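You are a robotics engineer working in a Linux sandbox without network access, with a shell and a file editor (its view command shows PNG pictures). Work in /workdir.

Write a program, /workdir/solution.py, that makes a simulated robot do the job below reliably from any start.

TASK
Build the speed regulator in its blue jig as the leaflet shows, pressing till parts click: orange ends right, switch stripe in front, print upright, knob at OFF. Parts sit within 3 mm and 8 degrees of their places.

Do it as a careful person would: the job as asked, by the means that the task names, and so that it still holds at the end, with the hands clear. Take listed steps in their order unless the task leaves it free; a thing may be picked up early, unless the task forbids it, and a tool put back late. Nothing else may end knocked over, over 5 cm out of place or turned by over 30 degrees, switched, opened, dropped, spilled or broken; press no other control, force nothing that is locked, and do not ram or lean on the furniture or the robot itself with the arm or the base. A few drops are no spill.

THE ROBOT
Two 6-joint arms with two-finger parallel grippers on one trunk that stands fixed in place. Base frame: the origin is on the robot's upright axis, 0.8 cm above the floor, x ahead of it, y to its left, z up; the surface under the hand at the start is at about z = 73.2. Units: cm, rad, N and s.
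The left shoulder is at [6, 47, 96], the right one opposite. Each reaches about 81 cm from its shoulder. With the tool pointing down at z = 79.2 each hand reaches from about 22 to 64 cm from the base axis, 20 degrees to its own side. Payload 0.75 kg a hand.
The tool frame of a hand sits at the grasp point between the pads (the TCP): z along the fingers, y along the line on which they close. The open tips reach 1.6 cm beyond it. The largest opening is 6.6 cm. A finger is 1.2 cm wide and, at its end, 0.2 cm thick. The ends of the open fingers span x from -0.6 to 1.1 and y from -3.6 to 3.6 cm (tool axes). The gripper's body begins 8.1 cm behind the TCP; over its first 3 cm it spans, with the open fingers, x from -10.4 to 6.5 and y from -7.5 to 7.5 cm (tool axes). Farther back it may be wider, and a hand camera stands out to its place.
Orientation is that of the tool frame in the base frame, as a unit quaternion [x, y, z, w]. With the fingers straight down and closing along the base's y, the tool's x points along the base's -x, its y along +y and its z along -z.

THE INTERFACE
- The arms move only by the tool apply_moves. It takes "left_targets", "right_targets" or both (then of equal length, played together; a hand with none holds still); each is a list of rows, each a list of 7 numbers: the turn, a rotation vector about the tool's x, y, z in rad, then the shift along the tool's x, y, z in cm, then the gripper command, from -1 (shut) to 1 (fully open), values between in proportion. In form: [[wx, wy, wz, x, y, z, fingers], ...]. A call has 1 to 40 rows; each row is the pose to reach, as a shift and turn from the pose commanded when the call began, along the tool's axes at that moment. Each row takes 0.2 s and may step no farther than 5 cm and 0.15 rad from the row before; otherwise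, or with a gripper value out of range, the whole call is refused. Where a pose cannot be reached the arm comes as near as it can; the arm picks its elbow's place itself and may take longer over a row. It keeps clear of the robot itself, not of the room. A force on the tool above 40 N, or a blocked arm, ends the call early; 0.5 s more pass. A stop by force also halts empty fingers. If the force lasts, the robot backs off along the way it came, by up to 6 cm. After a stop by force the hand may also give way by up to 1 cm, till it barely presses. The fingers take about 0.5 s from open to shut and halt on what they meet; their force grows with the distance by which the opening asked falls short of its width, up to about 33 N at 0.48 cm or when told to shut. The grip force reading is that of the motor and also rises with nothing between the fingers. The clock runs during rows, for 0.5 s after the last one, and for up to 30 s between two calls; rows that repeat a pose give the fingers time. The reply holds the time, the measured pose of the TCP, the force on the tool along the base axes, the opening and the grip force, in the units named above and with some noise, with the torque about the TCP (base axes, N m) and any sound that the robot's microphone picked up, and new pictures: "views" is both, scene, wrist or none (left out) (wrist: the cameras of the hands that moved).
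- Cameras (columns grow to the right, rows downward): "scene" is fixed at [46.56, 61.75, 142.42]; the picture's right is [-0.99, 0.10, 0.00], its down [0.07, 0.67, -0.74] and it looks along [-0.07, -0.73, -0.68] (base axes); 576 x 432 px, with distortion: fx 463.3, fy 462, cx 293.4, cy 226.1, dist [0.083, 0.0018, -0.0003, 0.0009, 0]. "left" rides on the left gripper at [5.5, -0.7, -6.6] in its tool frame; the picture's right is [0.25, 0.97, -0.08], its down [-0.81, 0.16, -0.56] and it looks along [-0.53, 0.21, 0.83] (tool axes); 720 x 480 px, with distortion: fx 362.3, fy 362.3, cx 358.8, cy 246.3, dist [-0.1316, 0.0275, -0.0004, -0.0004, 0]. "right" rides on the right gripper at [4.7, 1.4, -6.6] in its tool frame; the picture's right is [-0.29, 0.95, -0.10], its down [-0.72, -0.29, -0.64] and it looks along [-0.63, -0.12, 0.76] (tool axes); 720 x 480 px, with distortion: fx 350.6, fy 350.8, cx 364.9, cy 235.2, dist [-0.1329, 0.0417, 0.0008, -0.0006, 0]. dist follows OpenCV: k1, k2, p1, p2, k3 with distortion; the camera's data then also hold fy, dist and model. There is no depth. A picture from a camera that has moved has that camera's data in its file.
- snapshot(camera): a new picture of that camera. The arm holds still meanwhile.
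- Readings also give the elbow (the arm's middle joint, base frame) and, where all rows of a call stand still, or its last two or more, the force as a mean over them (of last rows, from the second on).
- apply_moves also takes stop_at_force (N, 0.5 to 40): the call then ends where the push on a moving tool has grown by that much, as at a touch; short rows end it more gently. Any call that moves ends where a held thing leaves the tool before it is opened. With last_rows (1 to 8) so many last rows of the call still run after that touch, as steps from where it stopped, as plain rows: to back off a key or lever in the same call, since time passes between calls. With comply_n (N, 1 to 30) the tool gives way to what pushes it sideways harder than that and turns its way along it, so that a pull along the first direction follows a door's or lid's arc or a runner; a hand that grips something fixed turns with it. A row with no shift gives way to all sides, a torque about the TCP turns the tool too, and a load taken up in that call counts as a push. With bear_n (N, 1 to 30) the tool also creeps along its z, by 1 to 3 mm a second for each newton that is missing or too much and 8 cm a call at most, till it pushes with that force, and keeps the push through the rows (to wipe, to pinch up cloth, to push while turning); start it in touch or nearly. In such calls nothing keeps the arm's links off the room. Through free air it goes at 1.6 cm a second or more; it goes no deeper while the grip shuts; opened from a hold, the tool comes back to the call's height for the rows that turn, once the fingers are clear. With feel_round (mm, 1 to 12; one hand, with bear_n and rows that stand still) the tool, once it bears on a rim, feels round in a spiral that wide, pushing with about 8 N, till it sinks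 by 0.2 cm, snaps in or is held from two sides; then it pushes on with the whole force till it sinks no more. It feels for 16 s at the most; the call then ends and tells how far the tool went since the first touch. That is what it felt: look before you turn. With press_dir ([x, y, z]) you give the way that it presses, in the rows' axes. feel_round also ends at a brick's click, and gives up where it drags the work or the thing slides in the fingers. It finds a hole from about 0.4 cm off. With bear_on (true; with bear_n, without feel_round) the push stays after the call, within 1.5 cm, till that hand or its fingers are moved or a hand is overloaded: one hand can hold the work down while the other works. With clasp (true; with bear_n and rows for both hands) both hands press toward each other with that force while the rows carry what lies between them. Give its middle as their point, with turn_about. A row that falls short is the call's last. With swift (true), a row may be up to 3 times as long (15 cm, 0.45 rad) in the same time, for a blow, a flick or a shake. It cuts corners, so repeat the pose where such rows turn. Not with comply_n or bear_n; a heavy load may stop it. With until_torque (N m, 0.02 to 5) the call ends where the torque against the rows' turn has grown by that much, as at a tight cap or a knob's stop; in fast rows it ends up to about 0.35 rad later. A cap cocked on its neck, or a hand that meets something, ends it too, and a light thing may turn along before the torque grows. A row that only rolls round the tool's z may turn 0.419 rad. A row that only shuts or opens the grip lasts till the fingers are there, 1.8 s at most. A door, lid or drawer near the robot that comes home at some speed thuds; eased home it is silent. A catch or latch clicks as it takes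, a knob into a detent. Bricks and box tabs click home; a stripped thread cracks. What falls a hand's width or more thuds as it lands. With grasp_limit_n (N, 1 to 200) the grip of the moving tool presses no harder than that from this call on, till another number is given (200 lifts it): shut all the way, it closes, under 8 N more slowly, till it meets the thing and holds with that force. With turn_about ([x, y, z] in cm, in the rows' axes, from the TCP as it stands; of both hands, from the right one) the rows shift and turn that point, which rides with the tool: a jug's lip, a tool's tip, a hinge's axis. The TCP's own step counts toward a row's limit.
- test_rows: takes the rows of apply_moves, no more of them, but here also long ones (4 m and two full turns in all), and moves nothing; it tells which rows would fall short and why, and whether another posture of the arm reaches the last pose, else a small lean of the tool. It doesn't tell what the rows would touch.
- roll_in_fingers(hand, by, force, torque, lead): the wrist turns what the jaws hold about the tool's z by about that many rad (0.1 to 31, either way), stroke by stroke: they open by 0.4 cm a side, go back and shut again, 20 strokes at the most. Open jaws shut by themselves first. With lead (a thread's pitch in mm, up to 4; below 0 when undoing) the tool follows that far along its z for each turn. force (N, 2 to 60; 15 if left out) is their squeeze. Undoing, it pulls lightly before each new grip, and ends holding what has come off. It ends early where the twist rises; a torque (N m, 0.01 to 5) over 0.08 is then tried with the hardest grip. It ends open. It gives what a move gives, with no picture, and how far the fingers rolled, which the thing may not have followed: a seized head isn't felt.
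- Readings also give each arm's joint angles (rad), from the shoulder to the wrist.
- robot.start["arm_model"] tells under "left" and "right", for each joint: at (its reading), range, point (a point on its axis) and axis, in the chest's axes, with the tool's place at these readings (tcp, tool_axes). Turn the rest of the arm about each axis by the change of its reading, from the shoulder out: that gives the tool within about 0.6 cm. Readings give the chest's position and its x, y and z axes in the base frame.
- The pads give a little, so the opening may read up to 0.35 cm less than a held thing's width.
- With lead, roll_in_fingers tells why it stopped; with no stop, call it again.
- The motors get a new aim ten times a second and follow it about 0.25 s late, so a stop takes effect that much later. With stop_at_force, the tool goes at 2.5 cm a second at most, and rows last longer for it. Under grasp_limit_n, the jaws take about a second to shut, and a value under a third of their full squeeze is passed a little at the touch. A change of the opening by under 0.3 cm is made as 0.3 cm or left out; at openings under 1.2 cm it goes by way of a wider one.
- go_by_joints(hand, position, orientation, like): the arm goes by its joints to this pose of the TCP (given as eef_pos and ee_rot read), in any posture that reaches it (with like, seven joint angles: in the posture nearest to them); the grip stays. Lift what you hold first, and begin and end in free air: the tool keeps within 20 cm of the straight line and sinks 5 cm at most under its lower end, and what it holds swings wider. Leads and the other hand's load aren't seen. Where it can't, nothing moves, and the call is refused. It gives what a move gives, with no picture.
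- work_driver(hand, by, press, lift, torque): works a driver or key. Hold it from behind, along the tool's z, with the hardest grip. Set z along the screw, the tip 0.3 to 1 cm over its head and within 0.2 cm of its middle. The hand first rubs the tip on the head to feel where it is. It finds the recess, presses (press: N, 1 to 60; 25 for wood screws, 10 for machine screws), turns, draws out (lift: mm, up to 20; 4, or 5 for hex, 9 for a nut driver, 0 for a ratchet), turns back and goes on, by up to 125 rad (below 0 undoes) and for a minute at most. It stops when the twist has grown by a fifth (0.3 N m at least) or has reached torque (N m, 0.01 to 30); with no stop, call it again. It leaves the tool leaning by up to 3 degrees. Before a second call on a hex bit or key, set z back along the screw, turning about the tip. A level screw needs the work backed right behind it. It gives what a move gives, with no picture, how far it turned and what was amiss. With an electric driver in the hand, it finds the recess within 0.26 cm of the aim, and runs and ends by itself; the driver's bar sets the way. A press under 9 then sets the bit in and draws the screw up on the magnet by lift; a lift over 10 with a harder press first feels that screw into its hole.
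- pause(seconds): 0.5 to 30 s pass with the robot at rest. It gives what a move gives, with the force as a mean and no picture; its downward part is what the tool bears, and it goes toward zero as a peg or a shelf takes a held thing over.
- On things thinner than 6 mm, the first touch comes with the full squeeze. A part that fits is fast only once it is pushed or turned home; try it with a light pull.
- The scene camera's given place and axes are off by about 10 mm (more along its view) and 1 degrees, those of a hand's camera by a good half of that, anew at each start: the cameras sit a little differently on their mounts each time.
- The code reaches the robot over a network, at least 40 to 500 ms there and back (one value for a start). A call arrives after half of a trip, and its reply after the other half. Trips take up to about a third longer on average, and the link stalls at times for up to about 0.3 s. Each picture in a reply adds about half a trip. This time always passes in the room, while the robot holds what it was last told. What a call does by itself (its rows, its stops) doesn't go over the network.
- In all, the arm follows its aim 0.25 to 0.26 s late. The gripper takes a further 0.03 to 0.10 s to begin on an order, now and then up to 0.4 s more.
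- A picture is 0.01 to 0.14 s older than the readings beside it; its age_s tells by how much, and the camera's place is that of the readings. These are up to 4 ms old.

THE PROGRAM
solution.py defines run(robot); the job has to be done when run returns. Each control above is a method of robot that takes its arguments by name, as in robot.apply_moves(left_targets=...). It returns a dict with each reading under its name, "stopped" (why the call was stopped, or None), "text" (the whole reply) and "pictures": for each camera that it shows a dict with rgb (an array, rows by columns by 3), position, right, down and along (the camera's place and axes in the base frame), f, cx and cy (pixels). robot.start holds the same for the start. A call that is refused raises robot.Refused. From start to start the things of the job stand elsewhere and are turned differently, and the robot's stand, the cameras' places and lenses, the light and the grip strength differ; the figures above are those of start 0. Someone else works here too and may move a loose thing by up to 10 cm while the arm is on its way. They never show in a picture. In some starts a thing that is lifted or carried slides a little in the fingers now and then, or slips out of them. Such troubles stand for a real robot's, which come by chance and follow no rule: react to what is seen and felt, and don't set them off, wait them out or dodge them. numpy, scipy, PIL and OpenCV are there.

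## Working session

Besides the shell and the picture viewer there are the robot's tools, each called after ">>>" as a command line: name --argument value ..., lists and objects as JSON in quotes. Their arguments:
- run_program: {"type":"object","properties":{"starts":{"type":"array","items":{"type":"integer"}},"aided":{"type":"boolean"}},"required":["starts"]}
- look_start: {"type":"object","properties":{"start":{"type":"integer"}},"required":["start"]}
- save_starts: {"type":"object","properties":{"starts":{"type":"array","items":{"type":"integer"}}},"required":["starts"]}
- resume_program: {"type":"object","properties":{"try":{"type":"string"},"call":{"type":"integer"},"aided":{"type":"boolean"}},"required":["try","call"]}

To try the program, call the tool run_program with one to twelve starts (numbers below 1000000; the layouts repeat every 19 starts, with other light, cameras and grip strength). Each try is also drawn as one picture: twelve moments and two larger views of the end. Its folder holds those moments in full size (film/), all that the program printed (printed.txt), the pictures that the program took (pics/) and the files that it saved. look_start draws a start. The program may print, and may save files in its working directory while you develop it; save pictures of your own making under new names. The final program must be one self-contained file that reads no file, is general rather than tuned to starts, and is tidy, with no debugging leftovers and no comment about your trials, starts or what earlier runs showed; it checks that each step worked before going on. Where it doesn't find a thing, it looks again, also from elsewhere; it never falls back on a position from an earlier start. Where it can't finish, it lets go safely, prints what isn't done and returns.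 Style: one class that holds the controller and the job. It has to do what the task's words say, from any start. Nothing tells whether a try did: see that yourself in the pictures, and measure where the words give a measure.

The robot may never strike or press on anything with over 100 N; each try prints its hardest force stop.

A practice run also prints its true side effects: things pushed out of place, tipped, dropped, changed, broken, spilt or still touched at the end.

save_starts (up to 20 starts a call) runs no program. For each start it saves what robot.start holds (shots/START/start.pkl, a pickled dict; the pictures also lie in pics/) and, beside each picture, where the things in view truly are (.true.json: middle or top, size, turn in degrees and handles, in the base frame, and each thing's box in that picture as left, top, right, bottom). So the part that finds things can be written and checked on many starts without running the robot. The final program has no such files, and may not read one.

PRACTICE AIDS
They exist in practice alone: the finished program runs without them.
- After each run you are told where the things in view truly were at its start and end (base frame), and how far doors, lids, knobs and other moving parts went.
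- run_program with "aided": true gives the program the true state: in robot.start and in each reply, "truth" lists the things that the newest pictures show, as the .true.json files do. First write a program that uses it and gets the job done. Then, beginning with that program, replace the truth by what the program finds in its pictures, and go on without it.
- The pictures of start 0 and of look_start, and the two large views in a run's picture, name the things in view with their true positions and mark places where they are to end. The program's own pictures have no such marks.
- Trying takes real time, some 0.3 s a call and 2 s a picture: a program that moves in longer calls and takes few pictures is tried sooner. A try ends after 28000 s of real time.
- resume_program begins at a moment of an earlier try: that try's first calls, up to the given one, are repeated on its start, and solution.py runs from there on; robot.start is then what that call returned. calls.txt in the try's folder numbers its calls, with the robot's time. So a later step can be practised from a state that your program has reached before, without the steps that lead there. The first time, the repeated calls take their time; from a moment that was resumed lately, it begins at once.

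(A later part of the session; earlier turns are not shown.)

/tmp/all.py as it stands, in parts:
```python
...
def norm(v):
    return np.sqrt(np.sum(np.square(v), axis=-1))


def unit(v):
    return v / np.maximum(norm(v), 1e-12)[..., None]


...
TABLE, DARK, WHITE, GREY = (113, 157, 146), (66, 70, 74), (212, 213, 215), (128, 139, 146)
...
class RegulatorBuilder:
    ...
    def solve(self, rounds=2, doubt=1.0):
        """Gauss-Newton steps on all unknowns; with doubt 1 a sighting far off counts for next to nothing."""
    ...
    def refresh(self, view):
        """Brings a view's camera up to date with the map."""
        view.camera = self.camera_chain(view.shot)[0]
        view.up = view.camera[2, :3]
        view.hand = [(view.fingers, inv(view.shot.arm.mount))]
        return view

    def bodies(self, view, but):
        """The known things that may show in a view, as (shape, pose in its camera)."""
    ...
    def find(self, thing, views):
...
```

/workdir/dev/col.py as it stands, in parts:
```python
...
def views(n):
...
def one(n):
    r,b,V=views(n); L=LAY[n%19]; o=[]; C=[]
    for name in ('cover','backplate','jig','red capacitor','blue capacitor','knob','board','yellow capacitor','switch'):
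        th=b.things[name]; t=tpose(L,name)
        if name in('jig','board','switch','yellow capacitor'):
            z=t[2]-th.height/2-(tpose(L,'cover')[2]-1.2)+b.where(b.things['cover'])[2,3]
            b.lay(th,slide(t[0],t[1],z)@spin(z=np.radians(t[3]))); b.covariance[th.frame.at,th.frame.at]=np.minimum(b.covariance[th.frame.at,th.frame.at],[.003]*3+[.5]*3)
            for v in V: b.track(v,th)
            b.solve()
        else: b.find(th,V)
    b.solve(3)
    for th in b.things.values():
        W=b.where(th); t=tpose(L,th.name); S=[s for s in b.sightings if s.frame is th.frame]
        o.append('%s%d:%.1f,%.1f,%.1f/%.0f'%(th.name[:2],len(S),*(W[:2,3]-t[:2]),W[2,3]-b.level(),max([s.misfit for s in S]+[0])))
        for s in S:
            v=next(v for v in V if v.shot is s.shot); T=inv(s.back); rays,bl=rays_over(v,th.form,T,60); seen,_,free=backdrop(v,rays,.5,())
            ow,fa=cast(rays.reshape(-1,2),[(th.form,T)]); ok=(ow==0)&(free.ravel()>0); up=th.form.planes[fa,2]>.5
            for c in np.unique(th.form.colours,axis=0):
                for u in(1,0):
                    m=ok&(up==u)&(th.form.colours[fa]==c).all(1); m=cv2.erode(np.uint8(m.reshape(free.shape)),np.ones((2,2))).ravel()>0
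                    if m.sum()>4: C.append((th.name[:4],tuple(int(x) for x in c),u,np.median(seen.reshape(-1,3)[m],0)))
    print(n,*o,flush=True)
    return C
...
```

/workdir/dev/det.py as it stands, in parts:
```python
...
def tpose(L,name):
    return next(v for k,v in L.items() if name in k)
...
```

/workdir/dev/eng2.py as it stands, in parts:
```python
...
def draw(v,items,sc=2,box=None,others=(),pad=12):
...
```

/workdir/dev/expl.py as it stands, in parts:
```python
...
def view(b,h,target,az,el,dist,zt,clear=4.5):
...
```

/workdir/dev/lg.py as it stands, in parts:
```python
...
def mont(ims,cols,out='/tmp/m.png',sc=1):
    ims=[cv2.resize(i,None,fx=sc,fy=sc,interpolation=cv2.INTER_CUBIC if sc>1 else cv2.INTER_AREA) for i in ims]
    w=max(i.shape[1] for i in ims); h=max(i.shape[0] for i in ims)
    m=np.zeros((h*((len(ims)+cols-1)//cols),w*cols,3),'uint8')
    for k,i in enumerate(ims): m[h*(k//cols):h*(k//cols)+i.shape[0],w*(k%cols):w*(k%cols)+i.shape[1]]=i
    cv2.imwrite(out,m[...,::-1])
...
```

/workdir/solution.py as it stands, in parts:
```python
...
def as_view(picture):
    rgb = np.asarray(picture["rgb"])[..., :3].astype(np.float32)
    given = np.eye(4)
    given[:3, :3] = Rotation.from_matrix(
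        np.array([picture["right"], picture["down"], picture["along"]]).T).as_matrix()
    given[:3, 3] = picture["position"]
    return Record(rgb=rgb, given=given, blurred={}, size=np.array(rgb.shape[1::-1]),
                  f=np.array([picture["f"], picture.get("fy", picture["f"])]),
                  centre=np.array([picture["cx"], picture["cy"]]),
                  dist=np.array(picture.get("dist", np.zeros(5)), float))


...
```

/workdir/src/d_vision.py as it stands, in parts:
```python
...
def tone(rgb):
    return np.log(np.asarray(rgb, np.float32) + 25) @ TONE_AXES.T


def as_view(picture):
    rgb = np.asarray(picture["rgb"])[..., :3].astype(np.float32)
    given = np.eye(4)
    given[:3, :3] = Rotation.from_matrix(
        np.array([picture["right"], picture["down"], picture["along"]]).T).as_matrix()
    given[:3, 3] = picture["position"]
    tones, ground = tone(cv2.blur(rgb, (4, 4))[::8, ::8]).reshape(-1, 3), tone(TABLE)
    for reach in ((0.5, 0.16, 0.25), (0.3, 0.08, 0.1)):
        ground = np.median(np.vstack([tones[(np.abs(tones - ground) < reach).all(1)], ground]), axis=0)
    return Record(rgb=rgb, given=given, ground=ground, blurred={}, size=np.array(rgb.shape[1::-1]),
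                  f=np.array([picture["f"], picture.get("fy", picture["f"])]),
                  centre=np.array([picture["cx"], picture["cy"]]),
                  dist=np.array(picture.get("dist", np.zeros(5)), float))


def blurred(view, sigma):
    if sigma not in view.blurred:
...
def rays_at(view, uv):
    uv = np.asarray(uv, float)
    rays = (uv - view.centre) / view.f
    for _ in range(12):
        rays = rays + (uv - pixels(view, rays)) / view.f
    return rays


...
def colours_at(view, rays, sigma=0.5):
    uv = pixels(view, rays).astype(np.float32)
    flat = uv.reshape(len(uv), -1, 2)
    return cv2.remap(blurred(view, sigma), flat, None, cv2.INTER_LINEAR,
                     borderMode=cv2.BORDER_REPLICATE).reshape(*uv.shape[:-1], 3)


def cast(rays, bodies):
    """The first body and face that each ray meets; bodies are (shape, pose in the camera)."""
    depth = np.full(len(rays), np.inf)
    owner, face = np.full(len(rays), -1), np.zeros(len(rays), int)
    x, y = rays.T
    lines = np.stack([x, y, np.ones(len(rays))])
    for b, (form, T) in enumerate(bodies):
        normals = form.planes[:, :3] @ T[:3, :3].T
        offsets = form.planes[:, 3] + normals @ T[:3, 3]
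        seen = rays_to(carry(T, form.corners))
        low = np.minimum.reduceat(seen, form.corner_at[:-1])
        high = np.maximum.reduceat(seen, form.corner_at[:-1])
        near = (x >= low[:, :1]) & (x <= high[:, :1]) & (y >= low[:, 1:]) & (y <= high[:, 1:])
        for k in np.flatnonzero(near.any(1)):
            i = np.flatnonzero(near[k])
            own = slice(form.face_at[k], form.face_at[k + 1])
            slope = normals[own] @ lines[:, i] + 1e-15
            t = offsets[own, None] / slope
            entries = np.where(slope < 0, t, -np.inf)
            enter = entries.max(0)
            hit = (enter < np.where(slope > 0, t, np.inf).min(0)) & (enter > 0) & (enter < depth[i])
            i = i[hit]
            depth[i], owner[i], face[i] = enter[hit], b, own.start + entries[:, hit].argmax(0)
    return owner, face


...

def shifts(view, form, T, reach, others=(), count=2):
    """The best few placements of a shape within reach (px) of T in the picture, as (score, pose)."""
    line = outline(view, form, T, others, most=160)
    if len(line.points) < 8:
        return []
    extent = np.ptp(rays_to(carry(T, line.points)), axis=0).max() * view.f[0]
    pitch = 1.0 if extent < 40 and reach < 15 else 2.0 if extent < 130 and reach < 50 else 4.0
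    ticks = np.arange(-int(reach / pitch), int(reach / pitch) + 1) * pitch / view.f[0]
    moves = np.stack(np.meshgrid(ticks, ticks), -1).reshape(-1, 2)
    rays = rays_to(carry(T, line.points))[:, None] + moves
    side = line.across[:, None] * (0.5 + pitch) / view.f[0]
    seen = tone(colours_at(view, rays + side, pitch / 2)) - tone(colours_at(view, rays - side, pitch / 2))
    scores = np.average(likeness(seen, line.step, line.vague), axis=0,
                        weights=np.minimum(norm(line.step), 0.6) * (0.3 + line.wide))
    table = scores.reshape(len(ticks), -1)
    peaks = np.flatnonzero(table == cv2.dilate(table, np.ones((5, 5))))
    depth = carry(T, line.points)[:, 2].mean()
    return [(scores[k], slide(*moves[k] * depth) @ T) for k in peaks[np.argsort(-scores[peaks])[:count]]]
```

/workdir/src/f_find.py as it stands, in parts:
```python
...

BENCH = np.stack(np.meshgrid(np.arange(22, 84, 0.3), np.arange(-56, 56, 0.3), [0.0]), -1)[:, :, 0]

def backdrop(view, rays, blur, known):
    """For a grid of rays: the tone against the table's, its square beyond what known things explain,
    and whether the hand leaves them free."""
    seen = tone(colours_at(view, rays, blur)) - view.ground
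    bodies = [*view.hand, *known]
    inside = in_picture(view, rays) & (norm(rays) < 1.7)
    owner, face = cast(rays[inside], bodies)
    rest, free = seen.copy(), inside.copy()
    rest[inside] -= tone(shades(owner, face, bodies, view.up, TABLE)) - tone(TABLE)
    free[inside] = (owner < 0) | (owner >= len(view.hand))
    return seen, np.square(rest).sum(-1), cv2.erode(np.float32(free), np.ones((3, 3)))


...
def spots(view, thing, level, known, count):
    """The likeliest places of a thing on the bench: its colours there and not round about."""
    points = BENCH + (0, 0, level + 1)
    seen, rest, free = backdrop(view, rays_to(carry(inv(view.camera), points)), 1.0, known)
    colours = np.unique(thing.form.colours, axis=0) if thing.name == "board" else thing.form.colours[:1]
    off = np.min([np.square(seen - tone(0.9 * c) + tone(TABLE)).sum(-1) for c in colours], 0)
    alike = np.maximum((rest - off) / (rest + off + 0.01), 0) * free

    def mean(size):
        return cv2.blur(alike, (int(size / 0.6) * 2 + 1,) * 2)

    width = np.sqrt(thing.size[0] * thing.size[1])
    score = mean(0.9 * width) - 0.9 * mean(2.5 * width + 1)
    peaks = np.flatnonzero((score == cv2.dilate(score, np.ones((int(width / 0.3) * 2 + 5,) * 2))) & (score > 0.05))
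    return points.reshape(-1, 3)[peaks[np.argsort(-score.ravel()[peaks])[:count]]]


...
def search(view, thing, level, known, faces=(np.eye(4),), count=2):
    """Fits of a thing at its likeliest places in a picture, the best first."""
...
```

View /tmp/m.png

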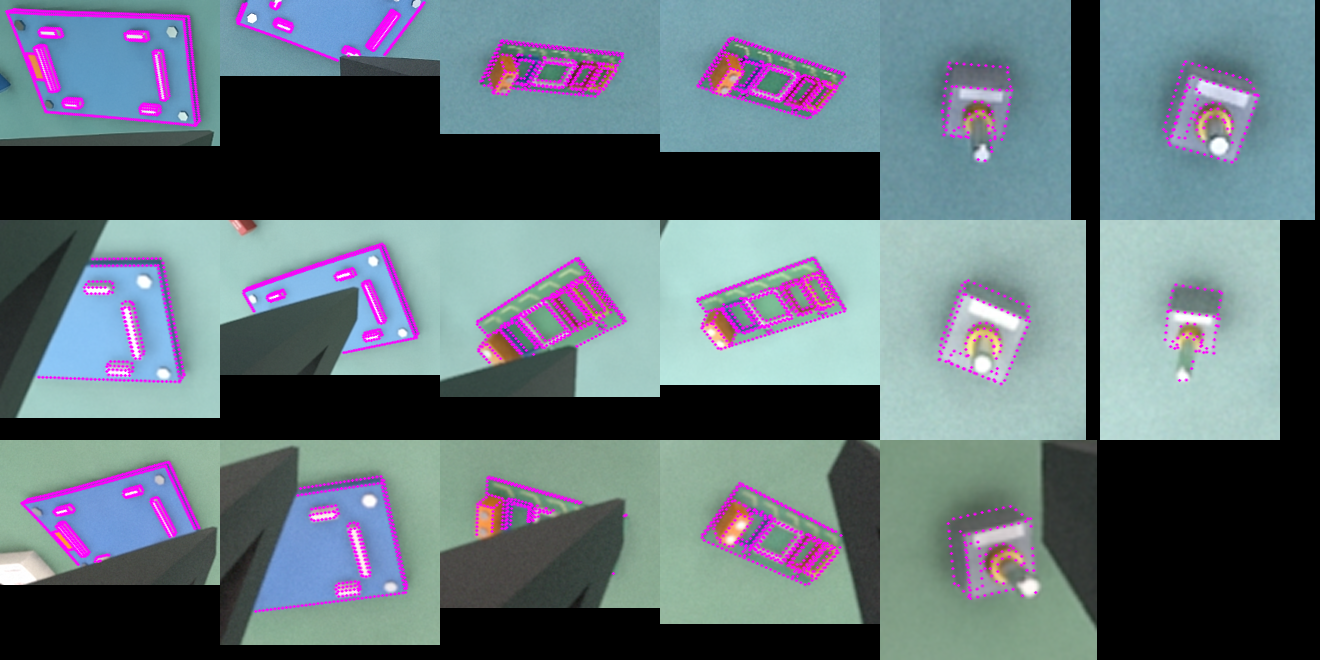

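```bash
cd /workdir && python3 - <<'EOF'
s=open('src/d_vision.py').read()
a=s.index("    tones, ground = tone("); b=s.index("    return Record(rgb=rgb, given")
s=s[:a]+s[b:]
s=s.replace("given=given, ground=ground, blurred","given=given, blurred")
s=s.replace("    return Record(rgb=rgb, given=given,","    view = Record(rgb=rgb, given=given,")
s=s.replace("""np.zeros(5)), float))
""","""np.zeros(5)), float))
    view.ground = table_tone(view)
    return view
""")
s=s.replace('''def cast(rays''','''def smooth_terms(rays):
    x, y = rays[..., 0], rays[..., 1]
    return np.stack([1 + 0 * x, x, y, x * x, x * y, y * y], -1).astype(np.float32)


def table_tone(view):
    """The bare table's tone, which varies smoothly over a picture, as factors of smooth_terms."""
    rays = rays_at(view, np.stack(np.meshgrid(*(np.arange(6, n, 12) for n in view.size)), -1))
    tones, terms = tone(colours_at(view, rays, 2.0)).reshape(-1, 3), smooth_terms(rays).reshape(-1, 6)
    factors = np.zeros((6, 3), np.float32)
    factors[0] = tone(TABLE)
    factors[0] = np.median([factors[0], *tones[(np.abs(tones - factors[0]) < (0.45, 0.16, 0.25)).all(1)]], axis=0)
    tones, level, factors = tones - factors[0], factors, 0 * factors
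    for reach in (0.25, 0.18, 0.12, 0.1):
        bare = norm((tones - terms @ factors) * (1, 2, 2)) < reach
        factors = np.linalg.solve(terms[bare].T @ terms[bare] + 3 * np.eye(6), terms[bare].T @ tones[bare])
    return np.float32(level + factors)


def cast(rays''')
open('src/d_vision.py','w').write(s)
s=open('src/f_find.py').read()
s=s.replace("- view.ground\n","- smooth_terms(np.clip(rays, -1.5, 1.5)) @ view.ground\n")
a=s.index("    colours = np.unique"); b=s.index("    peaks = np.flat")
s=s[:a]+'''    free *= unit(view.camera[:3, 3] - points)[..., 2] > 0.5
    colours = np.unique(thing.form.colours, axis=0) if thing.name in ("board", "switch") else thing.form.colours[:1]
    off = np.min([np.square(seen - tone(0.85 * c) + tone(TABLE)).sum(-1) for c in colours], 0)
    alike, clutter = np.maximum((rest - off) / (rest + off + 0.01), 0), np.clip(rest / 0.05 - 0.5, 0, 1)

    def total(values, size):
        return cv2.boxFilter(values * free, -1, (int(size / 0.6) * 2 + 1,) * 2, normalize=False)

    width, inner = np.sqrt(thing.size[0] * thing.size[1]), 2 * thing.radius + 1.5
    score = (total(alike, width) / (int(width / 0.6) * 2 + 1) ** 2
             - 0.7 * (total(clutter, inner + 4) - total(clutter, inner) + 10)
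             / (total(1, inner + 4) - total(1, inner) + 10))
'''+s[b:]
s=s.replace("np.arange(22, 84, 0.3)","np.arange(22, 80, 0.3)").replace("count=2):","count=3):")
open('src/f_find.py','w').write(s)
EOF
cd dev && cat > t.py <<'EOF'
from col import *
def one(n):
    r,b,V=views(n); L=LAY[n%19]; o=[]; t0=time.time()
    for name in ('jig','cover','backplate','board','red capacitor','yellow capacitor','blue capacitor','knob','switch'):
        th=b.things[name]; t=tpose(L,name)
        F=[f for v in V for f in search(b.refresh(v),th,b.level(),b.bodies(v,th))]; lim=8 if name=='jig' else 4.5
        g=sorted({id(f.view):f.merit for f in F[::-1] if norm(f.W[:2,3]-t[:2])<lim}.values())[::-1]; bad=[f.merit for f in F if norm(f.W[:2,3]-t[:2])>=lim]
        o.append('%s %s|%d'%(name[:2],','.join('%d'%(100*m) for m in g[:3]),100*max(bad+[0]))); b.find(th,V)
    print(n,*o,'t %.0f'%(time.time()-t0),flush=True)
mp.Pool(2).map(one,[95,96,97,98,99,100,102,103,107,109,110,111])
EOF
python3 t.py
```

```text
95 ji 67,65,63|0 co 78,65,62|14 ba 63,56,56|4 bo 55,53,51|0 re 79,78,73|13 ye 76,67,67|20 bl 75,73,40|13 kn 57,54,51|28 sw 53,45,44|7 t 42
97 ji 68,65,57|0 co 61,56,14|3 ba 74,60,54|4 bo 49,45,42|0 re 83,71,68|19 ye 76,71,70|24 bl 80,73,71|39 kn 70,60,60|11 sw 45,44,41|8 t 44
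98 ji 69,68,64|0 co 47,31,18|9 ba 72,71|11 bo 40,33,29|0 re 74|18 ye 81,80,72|0 bl 77,76,67|32 kn 50|6 sw 42,38|0 t 30
96 ji 70,70,69|0 co 74,73,68|15 ba 76,70,62|8 bo 35,34,29|0 re 82,81,76|20 ye 79,77,75|0 bl 80,75,64|15 kn 60,47,45|1 sw 37,37,29|0 t 43
99 ji 61,57,55|0 co 71,71,70|15 ba 77,74,62|0 bo 34,31,31|0 re 81,78,77|5 ye 74,72,57|0 bl 82,76,43|10 kn 53,53,47|0 sw 39,34,26|1 t 40
102 ji 48,39,35|0 co 73,70,67|12 ba 62,60,57|0 bo 41,30,21|2 re 78,61|0 ye 77|27 bl 69,65|0 kn 41,40,25|12 sw 20,20|4 t 31
103 ji 65,64,63|0 co 81,64,60|13 ba 60,60,55|0 bo 33|0 re 85,63,55|14 ye 77,71,70|0 bl 68,56|14 kn 50,46,34|7 sw |8 t 35
100 ji 68,68,62|2 co 76,75,74|15 ba 63,60,57|1 bo 53,45,43|0 re 86,82,81|17 ye 85,81,79|10 bl 77,75,75|5 kn 58,47,43|23 sw 53,52,47|0 t 40
107 ji 40,39|0 co 70,69,61|12 ba 55,53,52|0 bo 57,55,51|5 re 75,71,69|10 ye 81,77,77|0 bl 71,65,49|0 kn 51,51,44|15 sw 35,34,26|0 t 35
110 ji 77,69,69|9 co 63,60,45|0 ba 79,77,76|18 bo 30,30,27|3 re 76,75,68|14 ye 65,50|14 bl 79,73,73|48 kn 57,54,46|16 sw 51,42|9 t 39
109 ji 65,61,58|0 co 72,71,71|0 ba 68,60,57|0 bo 61,52,50|0 re 80,79,78|16 ye 83,74,73|0 bl 80,77,71|0 kn 68,55,46|17 sw 46,43,39|12 t 34
111 ji 66,58,54|0 co 75,69,57|7 ba 79,79,73|9 bo 40,39,37|0 re 79,78,75|22 ye 81,77,73|0 bl 81,77,77|0 kn 56,49,46|0 sw 48,33|4 t 34
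```

```bash
cd /workdir/dev && cat > t.py <<'EOF'
from col import *
ims=[]
for n,want in ((98,'cover'),(110,'blue capacitor')):
    r,b,V=views(n); L=LAY[n%19]
    for name in ('jig','cover','backplate','board','blue capacitor'):
        th=b.things[name]; t=tpose(L,name)
        if name==want:
            F=sorted([f for v in V for f in search(b.refresh(v),th,b.level(),b.bodies(v,th))[:1+(n==110)*3] if n==98 or norm(f.W[:2,3]-t[:2])>4.5],key=lambda f:-f.merit)
            for f in F[:2]: print(f.merit,f.score,f.agreement,f.shown); ims.append(draw(f.view,[(th.form,f.T)]+b.bodies(f.view,th)+f.view.hand,.9,box=(0,0,720,480)))
            break
        b.find(th,V)
mont(ims,2)
EOF
python3 t.py
```

```text
0.47752175 0.6798640724018922 0.7023783 0.73144877
0.31491998 0.7118459610951996 0.72280854 0.30602783
0.48592734 0.6954606222788488 0.69871294 0.5921376
0.45929334 0.6934749823283723 0.66230696 0.5965131
```

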